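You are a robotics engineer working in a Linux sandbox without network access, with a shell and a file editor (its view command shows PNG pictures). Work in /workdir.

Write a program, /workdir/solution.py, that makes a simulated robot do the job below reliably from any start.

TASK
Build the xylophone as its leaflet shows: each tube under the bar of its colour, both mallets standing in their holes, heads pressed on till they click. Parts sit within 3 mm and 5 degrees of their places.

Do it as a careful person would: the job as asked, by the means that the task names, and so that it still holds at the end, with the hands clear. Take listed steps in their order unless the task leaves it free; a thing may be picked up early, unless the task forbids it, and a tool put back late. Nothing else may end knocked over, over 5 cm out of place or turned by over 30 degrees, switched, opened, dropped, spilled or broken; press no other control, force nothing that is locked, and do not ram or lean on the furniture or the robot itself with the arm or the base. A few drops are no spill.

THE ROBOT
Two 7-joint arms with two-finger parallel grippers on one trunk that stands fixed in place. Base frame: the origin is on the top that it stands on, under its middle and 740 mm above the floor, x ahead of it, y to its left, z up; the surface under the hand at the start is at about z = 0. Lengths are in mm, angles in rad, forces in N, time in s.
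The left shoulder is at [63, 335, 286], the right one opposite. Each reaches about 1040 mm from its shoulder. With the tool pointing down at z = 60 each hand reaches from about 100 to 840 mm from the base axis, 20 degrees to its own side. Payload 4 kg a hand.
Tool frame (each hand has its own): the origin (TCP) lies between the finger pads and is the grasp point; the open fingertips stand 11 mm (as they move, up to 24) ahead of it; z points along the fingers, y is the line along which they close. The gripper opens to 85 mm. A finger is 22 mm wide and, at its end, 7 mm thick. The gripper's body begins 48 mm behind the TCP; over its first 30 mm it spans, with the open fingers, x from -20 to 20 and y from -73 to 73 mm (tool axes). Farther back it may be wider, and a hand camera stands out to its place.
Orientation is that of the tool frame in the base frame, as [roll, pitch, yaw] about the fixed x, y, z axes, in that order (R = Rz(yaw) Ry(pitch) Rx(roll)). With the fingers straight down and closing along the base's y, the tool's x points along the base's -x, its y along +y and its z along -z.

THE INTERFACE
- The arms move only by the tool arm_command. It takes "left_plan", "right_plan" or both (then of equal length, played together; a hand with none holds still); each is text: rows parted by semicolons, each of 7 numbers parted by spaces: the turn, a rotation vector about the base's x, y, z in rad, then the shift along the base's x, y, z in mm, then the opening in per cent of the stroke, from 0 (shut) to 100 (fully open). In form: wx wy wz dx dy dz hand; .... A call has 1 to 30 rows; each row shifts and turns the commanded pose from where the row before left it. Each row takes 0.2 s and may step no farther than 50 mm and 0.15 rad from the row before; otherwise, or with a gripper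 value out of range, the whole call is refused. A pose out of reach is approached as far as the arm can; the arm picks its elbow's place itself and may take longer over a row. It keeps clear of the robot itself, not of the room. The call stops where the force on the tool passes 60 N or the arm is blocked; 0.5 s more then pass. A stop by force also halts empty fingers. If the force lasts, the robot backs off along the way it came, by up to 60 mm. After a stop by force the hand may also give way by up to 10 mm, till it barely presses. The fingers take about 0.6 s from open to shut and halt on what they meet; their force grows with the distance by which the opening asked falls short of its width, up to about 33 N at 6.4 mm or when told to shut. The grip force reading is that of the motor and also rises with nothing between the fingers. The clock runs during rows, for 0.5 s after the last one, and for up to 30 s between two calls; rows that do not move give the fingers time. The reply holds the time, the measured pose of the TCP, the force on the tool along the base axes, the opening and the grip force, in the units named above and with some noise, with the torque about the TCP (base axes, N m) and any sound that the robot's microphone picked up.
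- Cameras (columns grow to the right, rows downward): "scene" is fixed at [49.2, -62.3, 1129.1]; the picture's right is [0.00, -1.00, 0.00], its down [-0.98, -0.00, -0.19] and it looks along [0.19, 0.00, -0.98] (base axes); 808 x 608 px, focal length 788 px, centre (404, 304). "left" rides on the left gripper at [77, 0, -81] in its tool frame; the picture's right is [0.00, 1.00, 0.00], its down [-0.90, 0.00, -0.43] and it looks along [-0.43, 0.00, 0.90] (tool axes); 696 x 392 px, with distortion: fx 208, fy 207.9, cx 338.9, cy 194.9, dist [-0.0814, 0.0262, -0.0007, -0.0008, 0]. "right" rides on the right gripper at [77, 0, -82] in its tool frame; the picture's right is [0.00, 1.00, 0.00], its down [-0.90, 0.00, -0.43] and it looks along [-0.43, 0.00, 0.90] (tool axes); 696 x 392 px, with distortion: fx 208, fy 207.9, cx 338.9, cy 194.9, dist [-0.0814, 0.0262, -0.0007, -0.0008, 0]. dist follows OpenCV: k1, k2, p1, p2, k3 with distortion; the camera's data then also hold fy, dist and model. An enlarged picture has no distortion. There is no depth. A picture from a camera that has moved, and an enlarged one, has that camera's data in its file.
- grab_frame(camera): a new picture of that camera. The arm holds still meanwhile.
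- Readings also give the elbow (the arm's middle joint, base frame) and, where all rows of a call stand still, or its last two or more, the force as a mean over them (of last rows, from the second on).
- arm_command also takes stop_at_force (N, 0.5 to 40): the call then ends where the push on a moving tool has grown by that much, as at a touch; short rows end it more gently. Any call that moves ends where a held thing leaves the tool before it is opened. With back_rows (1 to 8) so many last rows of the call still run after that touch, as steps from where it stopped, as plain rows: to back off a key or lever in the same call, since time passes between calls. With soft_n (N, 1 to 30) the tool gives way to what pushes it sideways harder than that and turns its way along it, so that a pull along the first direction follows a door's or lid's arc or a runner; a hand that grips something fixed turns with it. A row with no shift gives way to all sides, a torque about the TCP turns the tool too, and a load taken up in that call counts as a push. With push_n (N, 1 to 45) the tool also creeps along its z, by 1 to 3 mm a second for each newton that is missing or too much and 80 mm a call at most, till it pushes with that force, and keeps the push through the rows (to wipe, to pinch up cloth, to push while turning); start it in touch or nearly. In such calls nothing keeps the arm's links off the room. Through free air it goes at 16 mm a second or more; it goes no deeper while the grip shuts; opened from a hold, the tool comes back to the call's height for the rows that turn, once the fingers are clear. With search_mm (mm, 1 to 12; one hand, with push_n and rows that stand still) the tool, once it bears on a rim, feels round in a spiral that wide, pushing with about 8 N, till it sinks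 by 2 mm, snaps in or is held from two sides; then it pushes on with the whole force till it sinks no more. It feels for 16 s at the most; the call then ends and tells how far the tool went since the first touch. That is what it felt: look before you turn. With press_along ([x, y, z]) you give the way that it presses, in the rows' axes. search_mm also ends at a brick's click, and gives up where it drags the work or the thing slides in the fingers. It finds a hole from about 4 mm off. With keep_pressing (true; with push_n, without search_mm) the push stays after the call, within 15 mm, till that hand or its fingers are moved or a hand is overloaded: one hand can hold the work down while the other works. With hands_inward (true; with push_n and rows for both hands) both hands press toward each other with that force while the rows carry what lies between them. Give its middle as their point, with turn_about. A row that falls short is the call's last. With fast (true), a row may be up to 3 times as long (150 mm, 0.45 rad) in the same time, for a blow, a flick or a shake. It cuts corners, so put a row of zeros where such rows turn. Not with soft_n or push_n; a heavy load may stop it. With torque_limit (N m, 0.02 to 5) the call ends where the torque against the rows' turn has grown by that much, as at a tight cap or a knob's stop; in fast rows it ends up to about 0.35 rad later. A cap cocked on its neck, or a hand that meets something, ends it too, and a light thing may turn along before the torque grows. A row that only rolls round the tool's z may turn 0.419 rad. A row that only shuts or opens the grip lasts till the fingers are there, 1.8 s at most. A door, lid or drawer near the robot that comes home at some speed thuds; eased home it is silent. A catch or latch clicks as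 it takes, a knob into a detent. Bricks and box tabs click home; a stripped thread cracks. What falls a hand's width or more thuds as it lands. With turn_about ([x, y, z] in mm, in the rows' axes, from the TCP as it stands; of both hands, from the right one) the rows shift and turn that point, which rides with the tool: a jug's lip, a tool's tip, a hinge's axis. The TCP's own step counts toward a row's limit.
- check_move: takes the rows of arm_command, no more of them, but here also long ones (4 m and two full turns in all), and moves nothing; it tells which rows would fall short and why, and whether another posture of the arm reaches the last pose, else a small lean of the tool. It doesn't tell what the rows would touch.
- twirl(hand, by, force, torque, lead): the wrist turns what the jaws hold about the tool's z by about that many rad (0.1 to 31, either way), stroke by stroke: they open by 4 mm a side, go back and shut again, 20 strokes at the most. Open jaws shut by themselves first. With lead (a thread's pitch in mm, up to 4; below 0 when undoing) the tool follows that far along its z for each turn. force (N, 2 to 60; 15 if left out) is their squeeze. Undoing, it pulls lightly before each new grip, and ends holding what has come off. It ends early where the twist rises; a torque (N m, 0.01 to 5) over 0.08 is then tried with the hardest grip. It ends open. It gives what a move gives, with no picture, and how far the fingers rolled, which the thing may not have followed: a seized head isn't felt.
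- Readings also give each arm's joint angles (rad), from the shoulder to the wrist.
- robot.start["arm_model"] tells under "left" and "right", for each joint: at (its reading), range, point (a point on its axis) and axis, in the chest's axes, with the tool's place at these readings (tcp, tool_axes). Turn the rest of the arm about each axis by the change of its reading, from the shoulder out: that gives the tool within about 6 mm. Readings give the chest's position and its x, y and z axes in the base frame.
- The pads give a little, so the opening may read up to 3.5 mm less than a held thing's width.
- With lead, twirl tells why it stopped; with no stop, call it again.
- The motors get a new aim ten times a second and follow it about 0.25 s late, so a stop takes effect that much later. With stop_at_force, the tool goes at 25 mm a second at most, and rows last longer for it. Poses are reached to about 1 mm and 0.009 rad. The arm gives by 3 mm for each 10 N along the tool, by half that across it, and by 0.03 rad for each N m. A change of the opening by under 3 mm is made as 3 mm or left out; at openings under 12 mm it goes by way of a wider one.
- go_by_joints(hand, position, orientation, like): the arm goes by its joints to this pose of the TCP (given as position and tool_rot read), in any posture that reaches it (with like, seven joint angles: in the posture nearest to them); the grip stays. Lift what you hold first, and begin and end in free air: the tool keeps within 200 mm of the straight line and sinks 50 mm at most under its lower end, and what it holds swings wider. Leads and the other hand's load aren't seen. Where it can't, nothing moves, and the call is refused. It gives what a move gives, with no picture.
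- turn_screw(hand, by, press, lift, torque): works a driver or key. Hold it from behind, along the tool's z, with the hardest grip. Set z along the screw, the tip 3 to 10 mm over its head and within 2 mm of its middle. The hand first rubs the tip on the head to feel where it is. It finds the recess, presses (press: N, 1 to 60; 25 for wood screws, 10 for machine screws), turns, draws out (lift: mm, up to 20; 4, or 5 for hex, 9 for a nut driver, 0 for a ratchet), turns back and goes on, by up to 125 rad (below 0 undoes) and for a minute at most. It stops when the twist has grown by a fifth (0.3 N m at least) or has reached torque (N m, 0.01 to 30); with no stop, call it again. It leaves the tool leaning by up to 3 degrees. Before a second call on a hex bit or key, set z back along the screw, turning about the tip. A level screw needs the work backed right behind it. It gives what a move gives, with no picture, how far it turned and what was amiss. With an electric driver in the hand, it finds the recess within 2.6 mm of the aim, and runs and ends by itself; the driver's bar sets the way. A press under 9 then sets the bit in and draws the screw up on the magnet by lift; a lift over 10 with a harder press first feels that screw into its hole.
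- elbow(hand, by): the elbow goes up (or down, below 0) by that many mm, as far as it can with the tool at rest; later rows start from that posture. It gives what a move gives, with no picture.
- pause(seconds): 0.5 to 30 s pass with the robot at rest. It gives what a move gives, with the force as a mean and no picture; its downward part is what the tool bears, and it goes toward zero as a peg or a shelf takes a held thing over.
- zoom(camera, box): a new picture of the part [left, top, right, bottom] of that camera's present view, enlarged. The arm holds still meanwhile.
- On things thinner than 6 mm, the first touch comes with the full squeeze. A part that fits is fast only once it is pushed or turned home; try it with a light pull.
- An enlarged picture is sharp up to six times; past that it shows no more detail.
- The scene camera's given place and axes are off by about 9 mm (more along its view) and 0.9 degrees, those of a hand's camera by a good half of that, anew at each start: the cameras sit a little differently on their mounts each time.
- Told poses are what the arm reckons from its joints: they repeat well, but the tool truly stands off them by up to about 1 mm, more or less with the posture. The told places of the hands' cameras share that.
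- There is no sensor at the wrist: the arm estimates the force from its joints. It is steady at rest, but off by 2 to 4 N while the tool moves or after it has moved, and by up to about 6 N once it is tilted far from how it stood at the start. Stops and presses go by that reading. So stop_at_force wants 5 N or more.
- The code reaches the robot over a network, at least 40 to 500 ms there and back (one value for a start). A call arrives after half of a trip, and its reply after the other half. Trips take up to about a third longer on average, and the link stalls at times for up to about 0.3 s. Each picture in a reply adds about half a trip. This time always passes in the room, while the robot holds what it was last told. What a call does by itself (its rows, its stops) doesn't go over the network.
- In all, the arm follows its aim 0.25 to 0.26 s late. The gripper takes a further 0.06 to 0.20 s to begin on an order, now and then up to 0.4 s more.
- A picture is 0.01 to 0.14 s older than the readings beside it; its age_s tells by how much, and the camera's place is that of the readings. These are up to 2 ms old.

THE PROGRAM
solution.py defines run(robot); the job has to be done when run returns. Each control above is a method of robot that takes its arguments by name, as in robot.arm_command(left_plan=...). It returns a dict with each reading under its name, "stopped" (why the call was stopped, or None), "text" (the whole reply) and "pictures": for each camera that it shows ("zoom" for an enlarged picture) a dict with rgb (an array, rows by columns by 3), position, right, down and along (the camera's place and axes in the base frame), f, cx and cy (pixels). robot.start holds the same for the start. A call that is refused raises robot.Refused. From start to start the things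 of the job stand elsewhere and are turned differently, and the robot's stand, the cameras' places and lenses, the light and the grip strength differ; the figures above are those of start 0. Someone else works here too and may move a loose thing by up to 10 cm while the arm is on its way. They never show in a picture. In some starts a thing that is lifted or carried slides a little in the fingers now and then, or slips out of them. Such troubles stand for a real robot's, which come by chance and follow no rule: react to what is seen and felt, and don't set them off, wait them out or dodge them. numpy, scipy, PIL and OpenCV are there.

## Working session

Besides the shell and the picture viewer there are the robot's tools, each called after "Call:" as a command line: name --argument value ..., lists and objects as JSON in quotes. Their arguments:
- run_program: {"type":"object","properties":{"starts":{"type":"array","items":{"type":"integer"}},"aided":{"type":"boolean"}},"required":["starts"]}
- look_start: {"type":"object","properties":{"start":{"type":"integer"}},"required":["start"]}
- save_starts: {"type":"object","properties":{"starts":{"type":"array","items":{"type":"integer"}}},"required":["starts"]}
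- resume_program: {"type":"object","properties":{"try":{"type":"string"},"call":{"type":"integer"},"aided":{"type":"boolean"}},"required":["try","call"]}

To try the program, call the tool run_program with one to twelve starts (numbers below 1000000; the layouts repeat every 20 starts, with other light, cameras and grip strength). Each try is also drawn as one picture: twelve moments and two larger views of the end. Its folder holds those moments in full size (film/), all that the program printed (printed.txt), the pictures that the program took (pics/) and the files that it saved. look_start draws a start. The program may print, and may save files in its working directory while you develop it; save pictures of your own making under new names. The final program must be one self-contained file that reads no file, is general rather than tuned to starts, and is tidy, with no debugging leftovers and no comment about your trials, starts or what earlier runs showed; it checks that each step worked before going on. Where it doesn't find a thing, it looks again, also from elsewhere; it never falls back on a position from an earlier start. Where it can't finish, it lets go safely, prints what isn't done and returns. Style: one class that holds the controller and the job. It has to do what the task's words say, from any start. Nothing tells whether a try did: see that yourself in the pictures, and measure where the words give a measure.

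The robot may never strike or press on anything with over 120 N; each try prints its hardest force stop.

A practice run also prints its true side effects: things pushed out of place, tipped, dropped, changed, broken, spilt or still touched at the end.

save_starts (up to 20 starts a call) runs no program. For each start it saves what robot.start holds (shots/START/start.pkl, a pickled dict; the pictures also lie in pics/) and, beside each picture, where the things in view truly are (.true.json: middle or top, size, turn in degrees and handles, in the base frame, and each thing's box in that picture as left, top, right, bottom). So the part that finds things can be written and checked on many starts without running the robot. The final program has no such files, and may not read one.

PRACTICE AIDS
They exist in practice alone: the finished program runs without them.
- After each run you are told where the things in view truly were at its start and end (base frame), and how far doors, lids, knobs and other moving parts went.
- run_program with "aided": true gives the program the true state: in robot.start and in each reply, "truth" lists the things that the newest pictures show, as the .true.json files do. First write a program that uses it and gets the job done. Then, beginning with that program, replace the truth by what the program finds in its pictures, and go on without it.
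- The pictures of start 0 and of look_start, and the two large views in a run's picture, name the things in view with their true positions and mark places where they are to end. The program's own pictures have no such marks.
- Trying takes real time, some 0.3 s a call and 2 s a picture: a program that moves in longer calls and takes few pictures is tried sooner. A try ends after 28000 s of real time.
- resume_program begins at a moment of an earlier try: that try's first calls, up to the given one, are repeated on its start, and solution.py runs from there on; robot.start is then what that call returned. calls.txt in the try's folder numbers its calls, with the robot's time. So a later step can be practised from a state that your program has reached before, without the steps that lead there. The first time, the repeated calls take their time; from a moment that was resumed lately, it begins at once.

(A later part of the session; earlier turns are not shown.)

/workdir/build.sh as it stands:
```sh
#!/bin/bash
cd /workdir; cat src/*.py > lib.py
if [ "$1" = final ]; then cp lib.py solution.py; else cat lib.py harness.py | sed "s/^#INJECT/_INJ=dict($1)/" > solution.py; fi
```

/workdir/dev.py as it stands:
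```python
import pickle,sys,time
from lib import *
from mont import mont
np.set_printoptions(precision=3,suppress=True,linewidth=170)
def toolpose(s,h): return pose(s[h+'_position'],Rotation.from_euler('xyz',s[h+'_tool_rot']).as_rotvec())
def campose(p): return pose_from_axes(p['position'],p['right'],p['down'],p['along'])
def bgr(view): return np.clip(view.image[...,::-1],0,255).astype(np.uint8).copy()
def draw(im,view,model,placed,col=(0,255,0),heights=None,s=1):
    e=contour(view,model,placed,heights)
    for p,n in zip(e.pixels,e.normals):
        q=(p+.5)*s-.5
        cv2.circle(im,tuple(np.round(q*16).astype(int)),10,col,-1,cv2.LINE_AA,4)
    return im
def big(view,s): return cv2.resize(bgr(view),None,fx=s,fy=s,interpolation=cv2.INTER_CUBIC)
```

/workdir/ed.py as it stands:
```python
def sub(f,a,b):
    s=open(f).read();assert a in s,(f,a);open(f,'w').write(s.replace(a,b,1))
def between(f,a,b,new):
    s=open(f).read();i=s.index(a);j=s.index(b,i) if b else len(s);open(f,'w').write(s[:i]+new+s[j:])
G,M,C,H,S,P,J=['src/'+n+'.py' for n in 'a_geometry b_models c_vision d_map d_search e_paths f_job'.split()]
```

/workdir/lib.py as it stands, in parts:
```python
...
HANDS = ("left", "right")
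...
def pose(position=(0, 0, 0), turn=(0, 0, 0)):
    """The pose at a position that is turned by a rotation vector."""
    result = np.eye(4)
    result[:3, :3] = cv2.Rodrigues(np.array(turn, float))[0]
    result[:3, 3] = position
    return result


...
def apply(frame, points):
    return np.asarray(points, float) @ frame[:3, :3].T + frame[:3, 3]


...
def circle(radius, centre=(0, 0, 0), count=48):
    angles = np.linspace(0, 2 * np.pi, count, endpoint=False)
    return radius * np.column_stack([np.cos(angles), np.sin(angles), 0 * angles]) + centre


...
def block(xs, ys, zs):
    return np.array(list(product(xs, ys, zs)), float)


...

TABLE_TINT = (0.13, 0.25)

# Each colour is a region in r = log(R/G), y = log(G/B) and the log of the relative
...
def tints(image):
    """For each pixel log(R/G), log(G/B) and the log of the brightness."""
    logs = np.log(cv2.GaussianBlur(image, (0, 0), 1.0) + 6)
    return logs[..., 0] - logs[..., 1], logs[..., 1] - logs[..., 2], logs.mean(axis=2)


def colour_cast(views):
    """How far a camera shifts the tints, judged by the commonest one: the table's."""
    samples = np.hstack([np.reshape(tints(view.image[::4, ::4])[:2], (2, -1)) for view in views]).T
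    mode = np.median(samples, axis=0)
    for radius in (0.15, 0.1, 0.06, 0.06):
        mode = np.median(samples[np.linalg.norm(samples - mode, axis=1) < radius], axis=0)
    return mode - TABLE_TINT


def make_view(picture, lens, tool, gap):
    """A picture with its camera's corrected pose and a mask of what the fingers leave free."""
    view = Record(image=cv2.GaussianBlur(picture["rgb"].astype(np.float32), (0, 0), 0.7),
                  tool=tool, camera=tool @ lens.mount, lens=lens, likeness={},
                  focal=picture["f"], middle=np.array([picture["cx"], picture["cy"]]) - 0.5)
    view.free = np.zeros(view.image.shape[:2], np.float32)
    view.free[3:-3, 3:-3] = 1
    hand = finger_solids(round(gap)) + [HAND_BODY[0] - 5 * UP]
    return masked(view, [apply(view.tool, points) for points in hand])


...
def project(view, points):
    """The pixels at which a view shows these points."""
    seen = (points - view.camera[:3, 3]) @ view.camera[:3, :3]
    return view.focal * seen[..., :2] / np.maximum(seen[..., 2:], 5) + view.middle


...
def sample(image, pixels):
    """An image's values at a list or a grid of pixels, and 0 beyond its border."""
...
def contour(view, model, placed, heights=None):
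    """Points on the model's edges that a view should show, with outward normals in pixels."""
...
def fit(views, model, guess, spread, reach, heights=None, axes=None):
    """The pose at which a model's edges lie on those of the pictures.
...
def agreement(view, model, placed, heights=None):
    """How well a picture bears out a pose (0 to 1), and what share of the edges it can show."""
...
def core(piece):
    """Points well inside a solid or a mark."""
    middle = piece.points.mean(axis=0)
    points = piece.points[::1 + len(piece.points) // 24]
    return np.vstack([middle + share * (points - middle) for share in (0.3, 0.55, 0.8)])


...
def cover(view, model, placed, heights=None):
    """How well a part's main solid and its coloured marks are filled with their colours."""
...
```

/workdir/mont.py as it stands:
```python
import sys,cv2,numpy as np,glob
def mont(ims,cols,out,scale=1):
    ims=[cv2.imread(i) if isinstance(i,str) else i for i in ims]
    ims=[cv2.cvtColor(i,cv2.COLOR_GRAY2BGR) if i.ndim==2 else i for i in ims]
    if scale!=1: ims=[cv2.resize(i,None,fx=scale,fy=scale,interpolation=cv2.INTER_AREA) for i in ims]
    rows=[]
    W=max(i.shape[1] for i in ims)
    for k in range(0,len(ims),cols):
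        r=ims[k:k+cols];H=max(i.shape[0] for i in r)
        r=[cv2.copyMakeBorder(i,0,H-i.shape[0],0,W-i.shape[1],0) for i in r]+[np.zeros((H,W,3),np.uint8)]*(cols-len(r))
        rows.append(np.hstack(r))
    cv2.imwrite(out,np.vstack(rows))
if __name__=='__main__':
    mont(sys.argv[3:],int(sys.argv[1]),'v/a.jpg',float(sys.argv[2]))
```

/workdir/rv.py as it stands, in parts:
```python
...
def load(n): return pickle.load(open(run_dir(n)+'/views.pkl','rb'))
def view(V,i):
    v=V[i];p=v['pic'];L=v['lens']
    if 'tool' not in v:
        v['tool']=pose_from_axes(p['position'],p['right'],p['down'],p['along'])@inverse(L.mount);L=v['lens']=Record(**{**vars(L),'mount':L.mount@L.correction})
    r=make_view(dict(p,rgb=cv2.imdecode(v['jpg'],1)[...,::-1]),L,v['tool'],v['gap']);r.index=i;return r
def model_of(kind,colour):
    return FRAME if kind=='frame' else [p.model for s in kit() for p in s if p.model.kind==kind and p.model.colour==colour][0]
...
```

View /workdir/v/a.jpg

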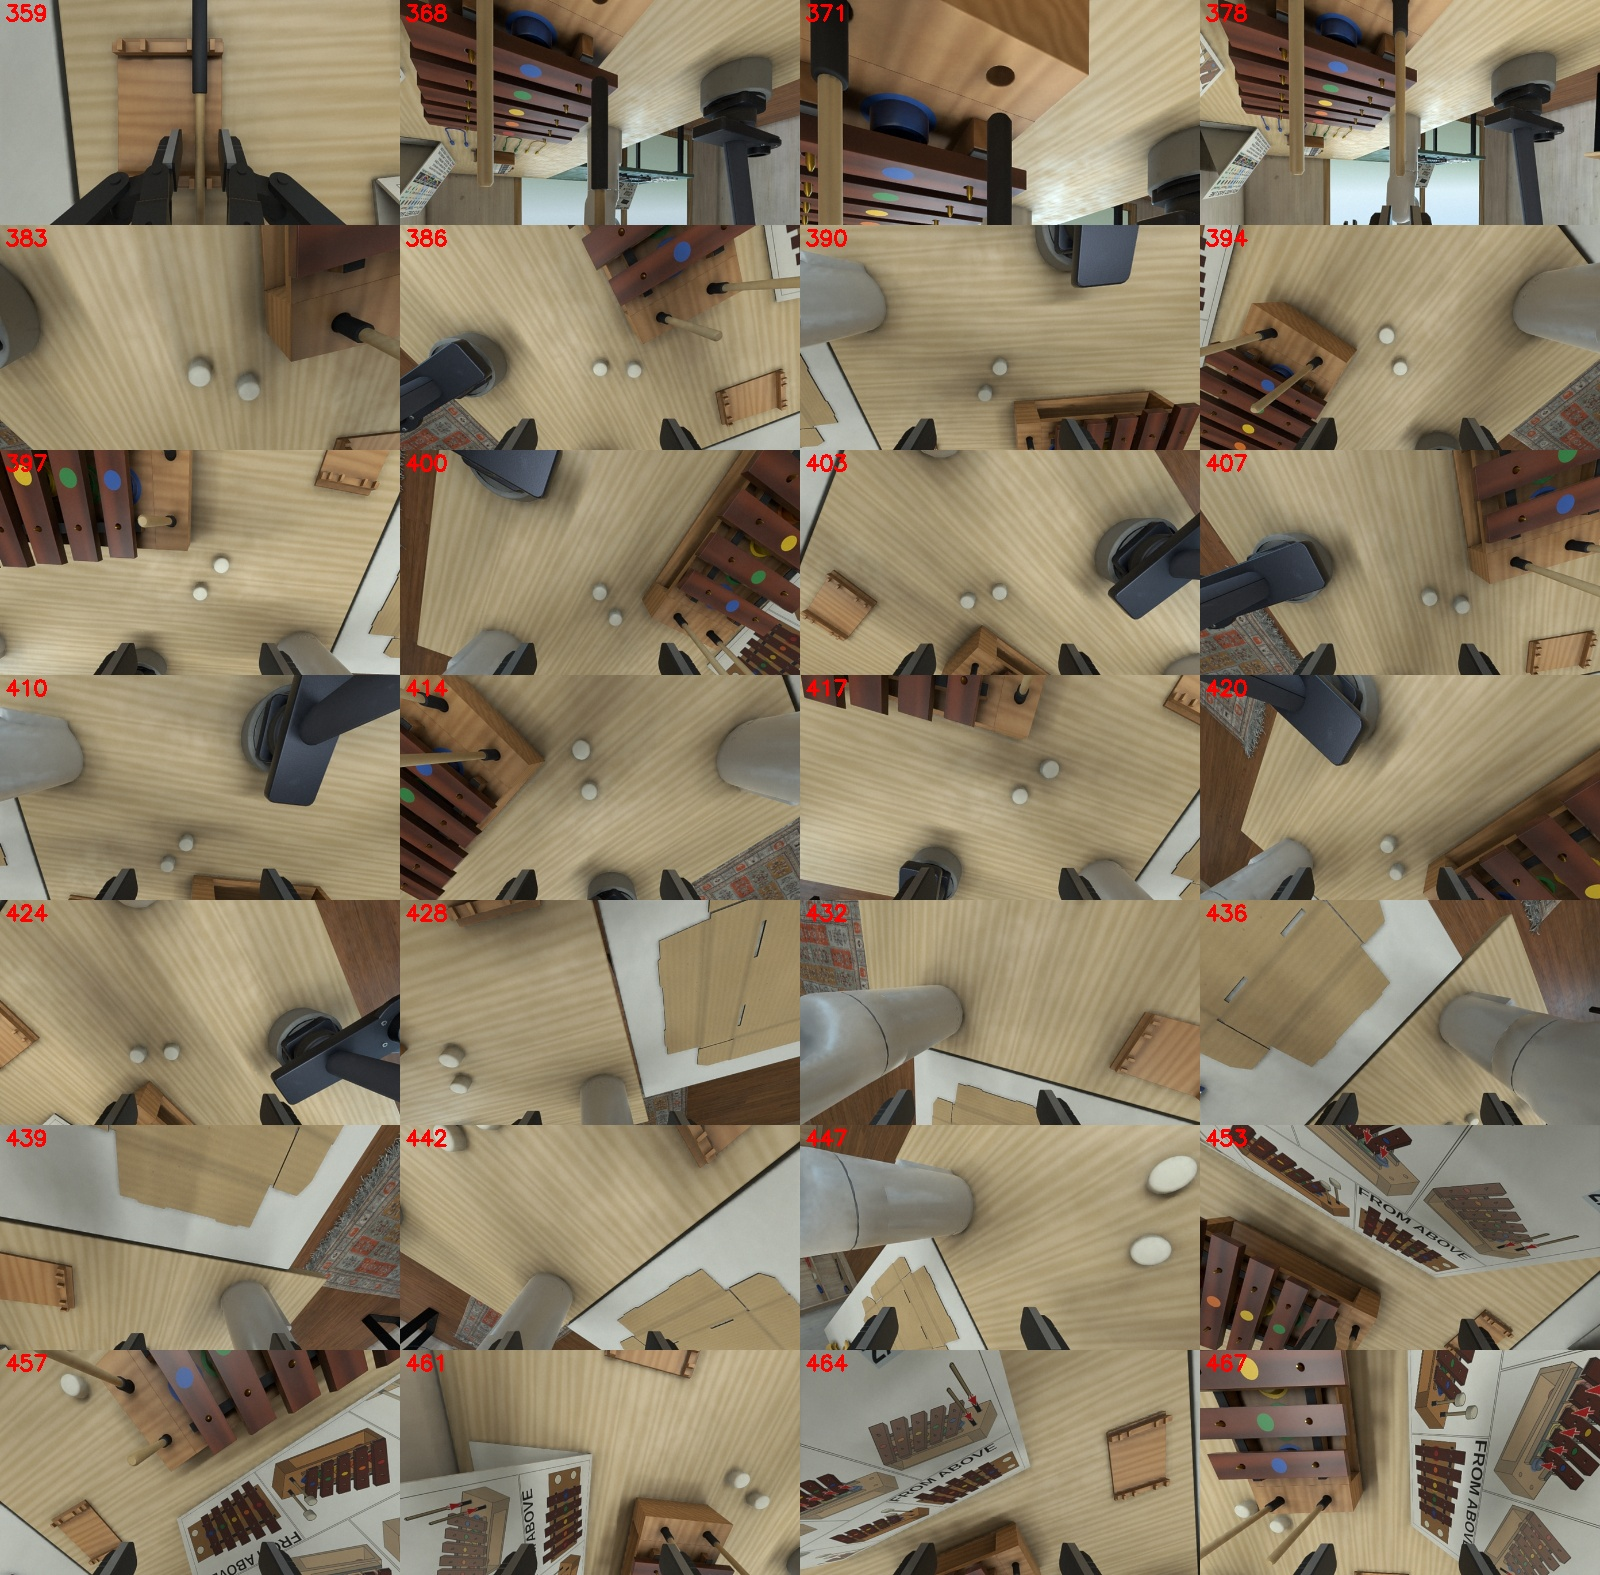

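Call:
run_program --starts '[1004]' --aided true

```text
start 1004: the program ran to its end; ended at 2329 s after 1084 calls; force stops 0; side effects: none; picture: runs/035_start1004/film.png
truly, at the start (base frame, mm): red resonator tube middle [432.0, -223.0, 37.0], turned 6.0 degrees; red-dot bar middle [357.0, 345.0, 6.0], turned -93.0 degrees; orange resonator tube middle [358.0, -236.0, 33.0], turned 99.0 degrees; orange-dot bar middle [82.0, 120.0, 6.0], turned 112.0 degrees; yellow resonator tube middle [223.0, 101.0, 29.0], turned 71.0 degrees; yellow-dot bar middle [478.0, 469.0, 6.0], turned -84.0 degrees; green resonator tube middle [368.0, -154.0, 24.0], turned -15.0 degrees; green-dot bar middle [255.0, 239.0, 6.0], turned 116.0 degrees; blue resonator tube middle [129.0, 19.0, 21.0], turned -148.0 degrees; blue-dot bar middle [268.0, 432.0, 6.0], turned -64.0 degrees; mallet stick middle [411.0, -297.0, 19.0], turned -96.0 degrees; mallet stick middle [406.0, -346.0, 19.0], turned -96.0 degrees; mallet head middle [186.0, -115.0, 12.0], turned -112.0 degrees; mallet head middle [235.0, -148.0, 12.0], turned -107.0 degrees; xylophone leaflet middle [570.0, 51.0, 133.0], turned -89.0 degrees; xylophone frame middle [328.0, 40.0, 57.0], turned -90.0 degrees
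truly, at the end (base frame, mm): red resonator tube middle [328.0, 145.0, 51.0], turned 8.0 degrees; red-dot bar middle [329.0, 145.0, 100.0], turned -90.0 degrees; orange resonator tube middle [328.0, 103.0, 55.0], turned 101.0 degrees; orange-dot bar middle [329.0, 103.0, 100.0], turned 90.0 degrees; yellow resonator tube middle [328.0, 61.0, 59.0], turned 15.0 degrees; yellow-dot bar middle [328.0, 62.0, 100.0], turned -90.0 degrees; green resonator tube middle [328.0, 19.0, 64.0], turned 15.0 degrees; green-dot bar middle [329.0, 19.0, 100.0], turned 90.0 degrees; blue resonator tube middle [328.0, -23.0, 67.0], turned -159.0 degrees; blue-dot bar middle [329.0, -23.0, 100.0], turned -90.0 degrees; mallet stick middle [296.0, -75.0, 116.0], turned 40.0 degrees; mallet stick middle [360.0, -75.0, 116.0], turned 35.0 degrees; mallet head middle [186.0, -115.0, 12.0], turned -112.0 degrees; mallet head middle [235.0, -148.0, 12.0], turned -107.0 degrees; yellow plug middle [173.0, 674.0, 6.0], turned 148.0 degrees; yellow plug middle [213.0, 674.0, 6.0], turned 17.0 degrees
truly, parts that move: brown pizza-style box right side turns from 90 (shut) to 0 (open) degrees: 0 at the start, 0 to 0 on the way, 0 at the end; brown pizza-style box left side turns from 90 (shut) to 0 (open) degrees: 0 at the start, 0 to 0 on the way, 0 at the end; brown pizza-style box left front ear turns from 90 (shut) to 0 (open) degrees: -0 at the start, -0 to -0 on the way, -0 at the end; brown pizza-style box front wall turns from 90 (shut) to 0 (open) degrees: -0 at the start, -0 to -0 on the way, -0 at the end; brown pizza-style box inner wall turns from 90 (shut) to 0 (open) degrees: -0 at the start, -0 to -0 on the way, -0 at the end; brown pizza-style box wall top turns from 90 (shut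) to 0 (open) degrees: -0 at the start, -0 to -0 on the way, -0 at the end; brown pizza-style box left back ear turns from 90 (shut) to 0 (open) degrees: 0 at the start, 0 to 0 on the way, 0 at the end
Setback: the blue tube is not where it was.
Setback: the first head is not where it was.
Setback: it found no way there; nothing moved.
Setback: the fingers touched something beside the first head.
Setback: the first head is not where it was.
Setback: the first head is not where it was.
Setback: the second head is not where it was.
Setback: there is no grip on the first head.
Setback: the fingers touched something beside the second head.
Setback: the second head is not where it was.
Setback: it found no way there; nothing moved.
Setback: the second head is not where it was.
Setback: the first head is not where it was.
Setback: the first head is not where it was.
Setback: the first head is not where it was.
Setback: the fingers touched something beside the first head.
Setback: the first head is not where it was.
Not in place: first head, second head.
```

```bash
cd /workdir && cat rv.py && cat vw.py && df -h . | tail -1 && ls runs | wc -l
```

```text
from dev import *
import glob,types
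def run_dir(n): return sorted(glob.glob('runs/*'+n))[-1]
def load(n): return pickle.load(open(run_dir(n)+'/views.pkl','rb'))
def view(V,i):
    v=V[i];p=v['pic'];L=v['lens']
    if 'tool' not in v:
        v['tool']=pose_from_axes(p['position'],p['right'],p['down'],p['along'])@inverse(L.mount);L=v['lens']=Record(**{**vars(L),'mount':L.mount@L.correction})
    r=make_view(dict(p,rgb=cv2.imdecode(v['jpg'],1)[...,::-1]),L,v['tool'],v['gap']);r.index=i;return r
def model_of(kind,colour):
    return FRAME if kind=='frame' else [p.model for s in kit() for p in s if p.model.kind==kind and p.model.colour==colour][0]
def snap(n,clock,first=False):
    S=[pickle.loads(s) for s in pickle.load(open(run_dir(n)+'/snaps.pkl','rb'))]
    s=min(S if first else S[::-1],key=lambda s:abs(s["clock"]-clock));j=XylophoneBuilder.__new__(XylophoneBuilder);vars(j).update(s)
    M={}
    for p in j.parts: p.model=M.setdefault(id(p.model),model_of(p.model.kind,p.model.colour))
    return j
"""python vw.py run_dir idx... : montage of logged views with fitted edges"""
import sys,pickle,cv2,numpy as np
from mont import mont
def load(d): return pickle.load(open(d+'/views.pkl','rb'))
if __name__=='__main__':
    import glob
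    d=glob.glob('runs/*'+sys.argv[1])[-1] if not sys.argv[1].startswith('runs') else sys.argv[1]
    V,F=load(d);ims=[];args=sys.argv[2:];raw='raw' in args;big='big' in args
    for i in [int(a) for a in args if a.lstrip('-').isdigit()]:
        i%=len(V);im=cv2.imdecode(V[i]['jpg'],1)
        if big: im=cv2.resize(im,None,fx=2,fy=2,interpolation=cv2.INTER_CUBIC)
        s=2 if big else 1
        for k,f in enumerate([f for f in F if f[0]==i]):
            if raw: break
            for p in f[6]: cv2.circle(im,tuple(np.round(((p+.5)*s-.5)*16).astype(int)),12,[(0,255,0),(255,0,255),(0,255,255),(255,255,0)][k%4],-1,cv2.LINE_AA,4)
        cv2.putText(im,str(i),(5,20),0,.7,(0,0,255),2);ims.append(im)
    mont(ims,1 if big else 2,'v/a.jpg')
/dev/vda        252G   15G   67G  18% /
204
```

```bash
cd /workdir && grep -v -E "#[0-9]+ |> travel|fit slides|fit sits|sits |TRUE|> plan|< plan" runs/035_start1004/log.txt | awk '/take first head/{f=1} f' | cut -c1-200 | head -50; grep -m3 "< find_parts" runs/035_start1004/log.txt | cut -c1-300; cat col.py | head -50; cat dev.py
```

```text
 568.9  > take first head
 580.0   > find_parts [view96]
 580.0   < find_parts []
 580.0   fit confirm head view96 at [ 184.7 -115.2    0. ] d [-0. -0.  0.] [-0.3 -0.7  0. ] agree 0.50 1.00
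 580.0   !! take RuntimeError('the first head is not where it was')
 580.0  > look_for first head
 595.9   > find_parts [view97,view98,view99]
 595.9   < find_parts []
 610.5   > find_fallen first head [view97,view98,view99,view100,view101,view102] [ 184.96  -114.506   11.253]
 657.8   > find_parts [view103,view104,view105]
 657.8   < find_parts []
 671.9   > find_fallen first head [view103,view104,view105,view106,view107,view108] [137.515 -94.978   0.   ]
 726.1   > find_parts [view109,view110,view111]
 726.1   < find_parts []
 741.2   > find_fallen first head [view109,view110,view111,view112,view113,view114] [ 137.515 -359.978    0.   ]
 763.7   > find_parts [view115,view116,view117]
 763.7   < find_parts []
 777.4   > find_fallen first head [view115,view116,view117,view118,view119,view120] [457.515 -94.978   0.   ]
 797.7   > find_parts [view121,view122,view123]
 797.7   < find_parts []
 806.3    check right hand would fall short: row 5, 6, 7, 8, 9 (row 5: the arm would meet the robot's body; short by 10.0 mm and 0.105 rad; another posture of the arm reaches the last pose)
 808.0    > go_by_joints <-14.5 146.3 300.3|-118 40>
 808.0     !! go_by_joints Refused('it found no way there; nothing moved')
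 808.0    !! travel Refused('it found no way there; nothing moved')
 808.0   > find_fallen first head [view121,view122,view123,view124,view125] [137.515 175.022   0.   ]
 830.5   > find_parts [view126,view127,view128]
 830.5   < find_parts []
 843.9   > find_fallen first head [view126,view127,view128,view129,view130,view131] [ 457.515 -359.978    0.   ]
 883.7    check right hand would fall short: row 11, 12, 13, 14 (row 11: joint 1 at its end (1 is at the shoulder); short by 3.0 mm and 0.052 rad; another posture of the arm reaches the last pose)
 886.0    > go_by_joints <325.2 -670.1 371.8|-110 20>
 903.1  > choose [first head,second head]
 903.1  < choose first head
 903.1  > take first head
 918.6   > find_parts [view136]
 918.6   < find_parts []
 918.6   fit confirm head view136 at [ 421.4 -541.6   12.5] d [0.    0.    0.007] [-2.2 -1.2 -0. ] agree 0.61 1.00
 920.8   fit confirm head view137 at [ 421.9 -542.8   12.7] d [ 0.001 -0.     0.032] [ 0.5 -1.1  0.2] agree 0.58 1.00
 923.2   > let_go 45.00
 927.0   !! take RuntimeError('the fingers touched something beside the first head')
 927.0  > choose [first head,second head]
 927.0  < choose first head
 927.0  > take first head
 937.3   > find_parts [view138]
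 937.3   < find_parts []
 937.3   fit confirm head view138 at [ 423.1 -543.5   12.4] d [-0. -0.  0.] [ 1.2 -0.8 -0.1] agree 0.08 1.00
 937.3   !! take RuntimeError('the first head is not where it was')
 937.3  > look_for first head
 961.8   > find_parts [view139,view140,view141]
 961.8   < find_parts []
 988.7   > find_fallen first head [view139,view140,view141,view142,view143,view144] [ 422.337 -554.005   12.687]
 104.2  < find_parts [yellow bar,green bar,blue bar,red bar,orange bar,first stick,first head,red tube,orange tube,second stick,second head,blue tube,green tube,yellow tube]
 117.7   < find_parts [blue tube,orange bar,yellow tube]
 142.3   < find_parts [orange bar,second head,green bar,yellow tube,red bar,blue tube,first head,green tube,blue bar]
import pickle,numpy as np,cv2
from mont import mont
np.set_printoptions(precision=2,suppress=True,linewidth=200)
ims=[];hist=np.zeros((400,400,3));cnt=np.zeros((400,400))
for s in (3,4,6,9,14,18):
    st,shots=pickle.load(open(f'runs/008_start{s}/shots.pkl','rb'))
    for h in ('left','right'):
        Z=[z for a,z in shots if a==h]
        print(s,h,[np.median(z['rgb'].reshape(-1,3),0).astype(int).tolist() for z in Z], np.median(st['pictures'][h]['rgb'].reshape(-1,3),0))
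        L=np.log(np.vstack([cv2.blur(z['rgb'],(7,7))[::4,::4].reshape(-1,3) for z in Z])+4.)
        ab=np.c_[L[:,0]-L[:,1],L[:,1]-L[:,2]];m=np.median(ab,0)
        for r in (.15,.1,.06,.06): k=np.linalg.norm(ab-m,axis=1)<r;m=np.median(ab[k],0)
        tab=np.exp(np.median(L[k],0));print('   table',m,tab,k.mean())
        for z in Z:
            im=cv2.GaussianBlur(z['rgb'].astype(np.float32),(0,0),1.2)*np.array([185,162,125])/tab
            g=np.linalg.norm(np.gradient(im,axis=0),axis=2)+np.linalg.norm(np.gradient(im,axis=1),axis=2)
            L=np.log(im+6);a=L[...,0]-L[...,1];b=L[...,1]-L[...,2];k=g<9
            i=np.clip((a[k]+1.8)*100,0,399).astype(int);j=np.clip((2.2-b[k])*100,0,399).astype(int)
            np.add.at(hist,(j,i),im[k]);np.add.at(cnt,(j,i),1)
out=np.clip(hist/np.maximum(cnt,1)[...,None],0,255).astype(np.uint8)[...,::-1].copy();out[cnt<1]=255
d=(np.clip(np.log1p(cnt)/8,0,1)*255).astype(np.uint8);d=cv2.applyColorMap(d,cv2.COLORMAP_JET)
o=[]
for im in (out,d):
    im=cv2.resize(im,None,fx=2,fy=2,interpolation=0)
    for v in np.arange(-1.5,2.1,.5):
        cv2.line(im,(int((v+1.8)*200),0),(int((v+1.8)*200),800),(128,128,128));cv2.putText(im,'%.1f'%v,(int((v+1.8)*200),12),0,.4,(0,0,255));cv2.line(im,(0,int((2.2-v)*200)),(800,int((2.2-v)*200)),(128,128,128));cv2.putText(im,'%.1f'%v,(0,int((2.2-v)*200)),0,.4,(0,0,255))
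    o.append(im[:700])
mont(o,2,'v/a.jpg')
import pickle,sys,time
from lib import *
from mont import mont
np.set_printoptions(precision=3,suppress=True,linewidth=170)
def toolpose(s,h): return pose(s[h+'_position'],Rotation.from_euler('xyz',s[h+'_tool_rot']).as_rotvec())
def campose(p): return pose_from_axes(p['position'],p['right'],p['down'],p['along'])
def bgr(view): return np.clip(view.image[...,::-1],0,255).astype(np.uint8).copy()
def draw(im,view,model,placed,col=(0,255,0),heights=None,s=1):
    e=contour(view,model,placed,heights)
    for p,n in zip(e.pixels,e.normals):
        q=(p+.5)*s-.5
        cv2.circle(im,tuple(np.round(q*16).astype(int)),10,col,-1,cv2.LINE_AA,4)
    return im
def big(view,s): return cv2.resize(bgr(view),None,fx=s,fy=s,interpolation=cv2.INTER_CUBIC)
```

```bash
cd /workdir && cat > h1.py <<'EOF'
"""collect head crops: views of heads at rest"""
import sys,lib;sys.modules['solution']=lib
from rv import *
import re,os
out=[];HEAD=model_of('head','white')
for d in sorted(glob.glob('runs/0[123]*_start*')):
    if not os.path.exists(d+'/truth.pkl') or not os.path.exists(d+'/views.pkl') or int(d[5:8])<15: continue
    try:
        V,F=pickle.load(open(d+'/views.pkl','rb'))
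    except Exception as e:
        print(d,'skip',str(e)[:60]);continue
    L=open(d+'/log.txt').read()
    heads=[(f[0],f[5]) for f in F if f[1]=='confirm' and f[2]=='head']
    T=pickle.load(open(d+'/truth.pkl','rb'))[0]
    P=[np.array(t['centre'],float) for t in T if t['name']=='mallet head']
    m=re.search(r'^\s*([\d.]+)\s+> insert \w+ head',L,re.M);end=float(m.group(1)) if m else 1e9
    if 'tool' not in V[0]: continue
    out.append((d,P,end,len(V)))
print(len(out),sum(len(o[1]) for o in out));pickle.dump(out,open('hruns.pkl','wb'))
EOF
time python h1.py; head -c 300 harness.py >/dev/null; python - <<'EOF'
import pickle
o=pickle.load(open('/workdir/hruns.pkl','rb'));print(o[0],o[-1])
EOF
```

```text
80 160
('runs/022_start240', [array([ 413., -296.,   12.]), array([ 488., -480.,   12.])], 666.8, 123) ('runs/035_start1004', [array([ 186., -115.,   12.]), array([ 235., -148.,   12.])], 1000000000.0, 273)
real	0m7.926s
user	0m2.307s
sys	0m1.963s
```

```bash
cd /workdir && cat > h2.py <<'EOF'
import sys,lib;sys.modules['solution']=lib
from rv import *
import re,os
R=pickle.load(open('hruns.pkl','rb'));lay={int(d.split('start')[1])%20:P for d,P,_,_ in R}
HEAD=model_of('head','white');data=[]
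for d in sorted(glob.glob('runs/0[123]*_start*')):
    if not os.path.exists(d+'/views.pkl') or int(d[5:8])<12: continue
    try: V,F=pickle.load(open(d+'/views.pkl','rb'))
    except Exception as e: continue
    if not V or 'tool' not in V[0] or not hasattr(V[0]['lens'],'sure'): continue
    s=int(d.split('start')[1]);L=open(d+'/log.txt').read()
    if 'head is not where' in L and s!=1004: continue
    m=re.search(r'^\s*([\d.]+)\s+> insert \w+ head',L,re.M);end=float(m.group(1)) if m else 1e9
    m=re.search(r'^\s*([\d.]+)\s+> take \w+ head',L,re.M);first=float(m.group(1)) if m else 1e9
    idx=[i for i,v in enumerate(V) if v['clock']<end-5 and (i<14 or first<v['clock']<first+100)]
    for i in idx:
        w=view(V,i)
        for P in lay[s%20]:
            g=pose(P*(1,1,0));e=contour(w,HEAD,g)
            if e.share<.85 or (P-w.camera[:3,3])@w.camera[:3,2]<30: continue
            data.append(dict(run=d,i=i,P=P,V={k:x for k,x in V[i].items()}))
print(len(data),len({x['run'] for x in data}));pickle.dump(data,open('hdata.pkl','wb'))
EOF
time python h2.py
```

```text
1183 74
real	0m19.997s
user	0m12.617s
sys	0m1.848s
```

```bash
cd /workdir && cat > h3.py <<'EOF'
import sys,lib;sys.modules['solution']=lib
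from rv import *
D=pickle.load(open('hdata.pkl','rb'));HEAD=model_of('head','white');rows=[]
for k,x in enumerate(D):
    w=view([x['V']],0);g=pose(x['P']*(1,1,0))
    if x['i']<8: pass
    p=fit([w],HEAD,g,(1e-4,1e-4,1e-4,4,4,.2),8)
    r,y,v=tints(w.image);v0=np.percentile(v[::4,::4],65);T=np.dstack([r-w.lens.cast[0],y-w.lens.cast[1],v-v0])
    top=np.median(sample(T,project(w,apply(p,np.vstack([circle(a,(0,0,23),12) for a in (3,6)])))),0)
    body=sample(T,project(w,apply(p,core(HEAD.solids[0]))))
    e=contour(w,HEAD,p);k0=e.loops==0;sc=w.focal/np.linalg.norm(p[:3,3]-w.camera[:3,3])
    ring=np.median(sample(T,e.pixels[k0]+e.normals[k0]*max(3,4*sc)),0)
    side=np.median(sample(T,e.pixels[k0]-e.normals[k0]*max(2.5,1.5*sc)),0)
    x.update(p=p,top=top,ring=ring,side=side,score=agreement(w,HEAD,p)[0],cover=cover(w,HEAD,p),sc=sc)
pickle.dump(D,open('hdata.pkl','wb'))
import collections
G=collections.defaultdict(list)
for x in D:
    if x['cover']>.05 or 1: G[x['run'][5:],x['V']['hand'][0]].append(x)
out=[]
for k,xs in G.items():
    out.append((np.median([x['score'] for x in xs]),k,len(xs),np.median([x['top'] for x in xs],0).round(2),np.median([x['side'] for x in xs],0).round(2),np.median([x['ring'] for x in xs],0).round(2),np.round(xs[0]['V']['lens'].cast,2),np.median([x['cover'] for x in xs]).round(2)))
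out.sort(key=lambda o:o[0])
for o in out[:22]+out[-8:]: print('%.2f'%o[0],*o[1:])
EOF
time python h3.py
```

```text
0.44 ('025_start262', 'l') 27 [0.03 0.09 0.04] [ 0.07  0.15 -0.06] [ 0.13  0.24 -0.09] [-0.01  0.01] 0.58
0.50 ('028_start284', 'r') 6 [0.13 0.27 0.3 ] [0.16 0.32 0.08] [ 0.23  0.44 -0.07] [-0.08 -0.13] 0.01
0.50 ('035_start1004', 'r') 32 [0.14 0.28 0.21] [0.16 0.3  0.03] [ 0.24  0.44 -0.13] [-0.15 -0.2 ] 0.01
0.76 ('029_start291', 'l') 5 [0.06 0.12 0.04] [ 0.12  0.24 -0.25] [ 0.2   0.3  -0.32] [0.01 0.02] 0.41
0.77 ('033_start314', 'l') 2 [0.06 0.12 0.36] [0.16 0.26 0.02] [0.15 0.25 0.06] [-0.02 -0.05] 0.27
0.78 ('024_start254', 'l') 2 [0.06 0.1  0.37] [0.15 0.23 0.05] [0.15 0.25 0.06] [-0.03 -0.01] 0.4
0.79 ('028_start282', 'r') 18 [0.02 0.1  0.26] [0.06 0.14 0.04] [ 0.12  0.23 -0.09] [-0.   -0.05] 0.7
0.80 ('022_start242', 'r') 18 [0.02 0.07 0.29] [0.05 0.09 0.03] [ 0.12  0.23 -0.05] [0.03 0.03] 0.82
0.82 ('031_start302', 'r') 17 [0.02 0.07 0.28] [0.05 0.11 0.03] [ 0.12  0.23 -0.11] [0.03 0.02] 0.8
0.83 ('030_start294', 'l') 2 [0.04 0.1  0.37] [0.15 0.23 0.04] [0.16 0.26 0.05] [-0.01 -0.01] 0.44
0.83 ('027_start278', 'l') 5 [0.04 0.08 0.26] [ 0.08  0.13 -0.07] [ 0.15  0.26 -0.2 ] [0.08 0.06] 0.77
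0.83 ('026_start271', 'l') 5 [0.06 0.11 0.06] [ 0.1   0.19 -0.25] [ 0.16  0.26 -0.34] [-0.03 -0.04] 0.54
0.84 ('024_start257', 'l') 6 [0.03 0.1  0.23] [0.05 0.11 0.04] [ 0.14  0.25 -0.17] [-0.01 -0.04] 0.91
0.84 ('022_start241', 'l') 9 [0.03 0.1  0.26] [0.05 0.12 0.08] [ 0.14  0.26 -0.16] [0.03 0.01] 0.85
0.84 ('027_start276', 'l') 5 [0.04 0.08 0.12] [ 0.06  0.13 -0.04] [ 0.14  0.25 -0.17] [0.04 0.04] 0.76
0.84 ('024_start256', 'l') 6 [0.03 0.07 0.16] [ 0.05  0.1  -0.  ] [ 0.14  0.25 -0.19] [0.07 0.07] 0.87
0.84 ('025_start258', 'l') 5 [0.04 0.09 0.25] [ 0.08  0.14 -0.11] [ 0.15  0.26 -0.14] [-0.    0.02] 0.71
0.86 ('030_start298', 'l') 5 [0.04 0.08 0.25] [ 0.09  0.16 -0.17] [ 0.16  0.26 -0.19] [0.03 0.03] 0.67
0.86 ('023_start241', 'l') 9 [0.03 0.1  0.26] [0.05 0.12 0.09] [ 0.14  0.26 -0.15] [0.03 0.01] 0.85
0.86 ('023_start241', 'r') 13 [0.02 0.09 0.24] [0.05 0.12 0.06] [ 0.13  0.26 -0.13] [0.01 0.01] 0.84
0.86 ('022_start241', 'r') 11 [0.02 0.09 0.22] [0.05 0.12 0.07] [ 0.13  0.26 -0.14] [0.01 0.01] 0.85
0.86 ('022_start244', 'r') 11 [0.03 0.09 0.28] [0.06 0.13 0.04] [ 0.13  0.25 -0.09] [0.01 0.01] 0.83
0.95 ('026_start259', 'l') 4 [0.03 0.09 0.29] [0.05 0.13 0.06] [ 0.14  0.24 -0.11] [ 0.04 -0.01] 0.76
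0.95 ('029_start288', 'r') 5 [0.03 0.09 0.26] [0.05 0.1  0.14] [ 0.12  0.24 -0.12] [0.03 0.02] 0.89
0.95 ('024_start254', 'r') 9 [0.04 0.1  0.23] [0.06 0.13 0.06] [ 0.13  0.25 -0.14] [0.05 0.  ] 0.79
0.95 ('022_start247', 'l') 5 [0.03 0.08 0.34] [0.06 0.13 0.04] [ 0.13  0.24 -0.06] [0.   0.04] 0.78
0.96 ('022_start243', 'l') 4 [0.04 0.09 0.36] [ 0.09  0.19 -0.09] [ 0.14  0.26 -0.02] [-0.02 -0.04] 0.46
0.96 ('024_start252', 'r') 9 [0.03 0.1  0.28] [0.05 0.12 0.15] [ 0.12  0.24 -0.1 ] [-0.02 -0.02] 0.78
0.96 ('024_start255', 'l') 3 [0.03 0.09 0.28] [ 0.07  0.15 -0.04] [ 0.13  0.25 -0.1 ] [-0.03 -0.05] 0.68
0.96 ('024_start253', 'l') 6 [0.04 0.08 0.32] [0.06 0.14 0.01] [ 0.13  0.24 -0.06] [-0.01  0.  ] 0.76
real	1m33.384s
user	1m12.625s
sys	0m6.816s
```

```bash
cd /workdir && cat > h4.py <<'EOF'
import sys,lib;sys.modules['solution']=lib
from rv import *
import os,re
def shift(S,mode,radii):
    for r in radii: mode=np.median(S[np.linalg.norm(S-mode,axis=1)<r],axis=0)
    return mode
rows=[];keep={}
for d in sorted(glob.glob('runs/0[123]*_start*')):
    if not os.path.exists(d+'/views.pkl') or int(d[5:8])<15: continue
    try: V,F=pickle.load(open(d+'/views.pkl','rb'))
    except Exception as e: continue
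    if len(V)<14 or 'tool' not in V[0]: continue
    fr=[f[5] for f in F if f[2]=='frame'][0]
    for h in HANDS:
        W=[view(V,i) for i in range(8) if V[i]['hand']==h]
        S=np.hstack([np.reshape(tints(w.image[::4,::4])[:2],(2,-1)) for w in W]).T
        old=shift(S,np.median(S,0),(.15,.1,.06,.06))-TABLE_TINT
        new=shift(S,np.array(TABLE_TINT),(.15,.1,.06,.06))-TABLE_TINT
        pts=apply(pose(fr[:3,3]),block(np.arange(-200,101,10.),np.r_[np.arange(-380,-160,10.),np.arange(160,380,10.)],(0,)))
        T=[]
        for w in W:
            px=project(w,pts);k=sample(w.free,px)>.99
            if k.any(): T.append(sample(np.dstack(tints(w.image)[:2]),px[k]))
        T=np.vstack(T);ref=shift(T,np.median(T,0),(.15,.1,.06))-TABLE_TINT
        rows.append((d,h,old,new,ref));keep[d,h]=S[::5].astype(np.float16)
pickle.dump((rows,keep),open('casts.pkl','wb'))
A=np.array([r[2:] for r in rows]);print(len(rows),'ref range',A[:,2].min(0),A[:,2].max(0),A[:,2].std(0))
for n,i in(('old',0),('new',1)):
    e=np.linalg.norm(A[:,i]-A[:,2],axis=1);print(n,np.percentile(e,[50,90,97,100]).round(3))
    for k in np.argsort(-e)[:8]: print('  ',rows[k][0],rows[k][1],A[k].round(2).tolist())
EOF
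time python h4.py; python vw.py 035_start1004 4 5 6 7 raw
```

```text
160 ref range [-0.076 -0.119] [0.073 0.081] [0.031 0.036]
old [0.013 0.019 0.024 0.114]
   runs/028_start284 right [[-0.03, -0.06], [0.03, 0.06], [0.03, 0.04]]
   runs/035_start1004 right [[-0.08, -0.11], [-0.04, -0.01], [-0.04, -0.02]]
   runs/031_start305 right [[0.04, 0.04], [0.04, 0.04], [0.03, 0.02]]
   runs/033_start308 left [[-0.01, 0.01], [-0.01, 0.01], [-0.02, -0.02]]
   runs/028_start285 right [[-0.02, -0.01], [-0.02, -0.01], [-0.03, -0.03]]
   runs/025_start265 right [[0.02, 0.02], [0.02, 0.02], [0.01, -0.0]]
   runs/025_start259 right [[0.02, -0.01], [0.02, -0.01], [0.0, -0.03]]
   runs/026_start259 right [[0.02, -0.01], [0.02, -0.01], [0.0, -0.03]]
new [0.013 0.019 0.024 0.028]
   runs/022_start245 right [[-0.07, -0.1], [-0.06, -0.09], [-0.08, -0.12]]
   runs/028_start285 right [[-0.02, -0.01], [-0.02, -0.01], [-0.03, -0.03]]
   runs/033_start308 left [[-0.01, 0.01], [-0.01, 0.01], [-0.02, -0.02]]
   runs/025_start264 right [[0.01, -0.01], [0.01, -0.01], [-0.0, -0.03]]
   runs/031_start305 right [[0.04, 0.04], [0.04, 0.04], [0.03, 0.02]]
   runs/025_start265 right [[0.02, 0.02], [0.02, 0.02], [0.01, -0.0]]
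   runs/026_start259 right [[0.02, -0.01], [0.02, -0.01], [0.0, -0.03]]
   runs/025_start259 right [[0.02, -0.01], [0.02, -0.01], [0.0, -0.03]]
real	0m33.466s
user	0m18.729s
sys	0m2.087s
```

View /workdir/v/a.jpg

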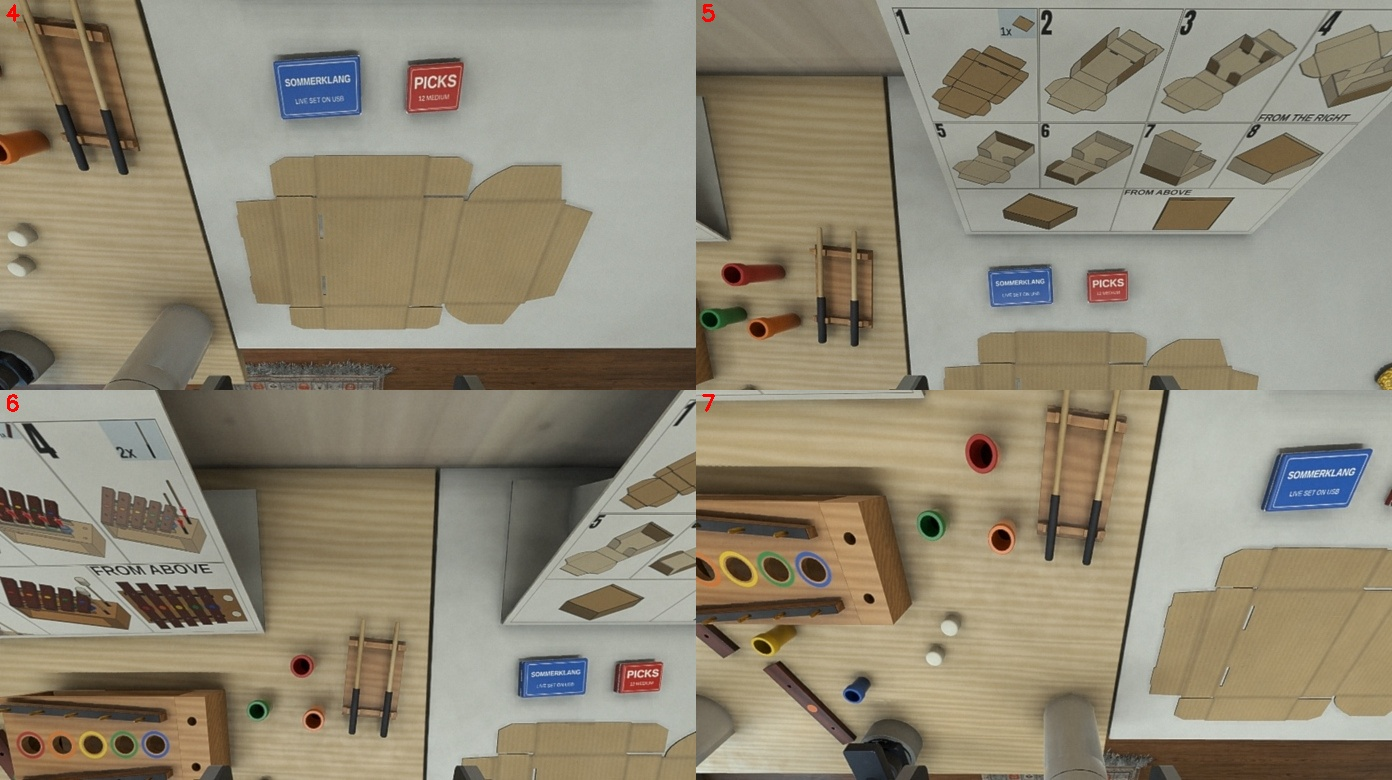

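```bash
cd /workdir && cat > p6.py <<'EOF'
from ed import *
between(C,"def colour_cast(views):","def make_view",'''def colour_cast(views):
    """How far a camera shifts the tints, judged by the commonest one on the table's top."""
    samples = []
    for view in views:
        pixels = project(view, TABLE_TOP)
        shown = pixels[sample(view.free, pixels) > 0.99]
        samples += list(sample(np.dstack(tints(view.image)[:2]), shown))
    samples = np.array(samples)
    mode = np.median(samples, axis=0)
    for radius in (0.15, 0.1, 0.06, 0.06):
        mode = np.median(samples[np.linalg.norm(samples - mode, axis=1) < radius], axis=0)
    return mode - TABLE_TINT


''')
sub(C,"TABLE_TINT = (0.13, 0.25)\n","TABLE_TOP = block(range(50, 450, 5), range(-335, 335, 5), (0,))  # in front of the two arms\nTABLE_TINT = (0.13, 0.25)\n")
EOF
python p6.py && ./build.sh && cat > h5.py <<'EOF'
import sys,lib;sys.modules['solution']=lib
from rv import *
rows,_=pickle.load(open('casts.pkl','rb'));out=[]
for d,h,old,new,ref in rows:
    V,F=pickle.load(open(d+'/views.pkl','rb'))
    W=[view(V,i) for i in range(8) if V[i]['hand']==h]
    n=sum((sample(w.free,project(w,TABLE_TOP))>.99).sum() for w in W)
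    out.append((*(colour_cast(W)-new),n,h=='left'))
A=np.array(out)
for k in (0,1): B=A[A[:,3]==k];print(k,'mean',B.mean(0),'sd',B.std(0),'min',B.min(0),'max',B.max(0))
EOF
time python h5.py
```

```text
0 mean [   -0.011    -0.017 18602.638     0.   ] sd [  0.004   0.006 462.993   0.   ] min [   -0.024    -0.033 17373.        0.   ] max [   -0.005    -0.006 19548.        0.   ]
1 mean [   -0.003    -0.008 26473.        1.   ] sd [  0.002   0.004 297.963   0.   ] min [   -0.009    -0.017 25443.        1.   ] max [    0.001    -0.001 27121.        1.   ]
real	0m31.291s
user	0m19.481s
sys	0m0.997s
```

```bash
cd /workdir && grep -n "TABLE_TINT\|TABLE_TOP\|WORKPLACE" src/*.py && grep -n "def colour_cast" -A28 src/c_vision.py && cat build.sh
```

```text
src/c_vision.py:5:TABLE_TOP = block(range(50, 450, 5), range(-335, 335, 5), (0,))  # in front of the two arms
src/c_vision.py:6:TABLE_TINT = (0.13, 0.25)
src/c_vision.py:34:        pixels = project(view, TABLE_TOP)
src/c_vision.py:41:    return mode - TABLE_TINT
src/f_job.py:7:WORKPLACE = (400, 560)      # how far from the frame, in x and y, the job's own things may be
src/f_job.py:212:        next_door = block((60, 700), (WORKPLACE[1] - 40, 1200), (0, 270))
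src/f_job.py:304:                 and (np.abs(placed - self.frame)[:2, 3] < WORKPLACE).all()]
30:def colour_cast(views):
31-    """How far a camera shifts the tints, judged by the commonest one on the table's top."""
32-    samples = []
33-    for view in views:
34-        pixels = project(view, TABLE_TOP)
35-        shown = pixels[sample(view.free, pixels) > 0.99]
36-        samples += list(sample(np.dstack(tints(view.image)[:2]), shown))
37-    samples = np.array(samples)
38-    mode = np.median(samples, axis=0)
39-    for radius in (0.15, 0.1, 0.06, 0.06):
40-        mode = np.median(samples[np.linalg.norm(samples - mode, axis=1) < radius], axis=0)
41-    return mode - TABLE_TINT
42-
43-
44-def make_view(picture, lens, tool, gap):
45-    """A picture with its camera's corrected pose and a mask of what the fingers leave free."""
46-    view = Record(image=cv2.GaussianBlur(picture["rgb"].astype(np.float32), (0, 0), 0.7),
47-                  tool=tool, camera=tool @ lens.mount, lens=lens, likeness={},
48-                  focal=picture["f"], middle=np.array([picture["cx"], picture["cy"]]) - 0.5)
49-    view.free = np.zeros(view.image.shape[:2], np.float32)
50-    view.free[3:-3, 3:-3] = 1
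51-    hand = finger_solids(round(gap)) + [HAND_BODY[0] - 5 * UP]
52-    return masked(view, [apply(view.tool, points) for points in hand])
53-
54-
55-def masked(view, solids):
56-    """The view without what these solids hide."""
57-    free = view.free.copy()
58-    for points in solids:
#!/bin/bash
cd /workdir; cat src/*.py > lib.py
if [ "$1" = final ]; then cp lib.py solution.py; else cat lib.py harness.py | sed "s/^#INJECT/_INJ=dict($1)/" > solution.py; fi
```

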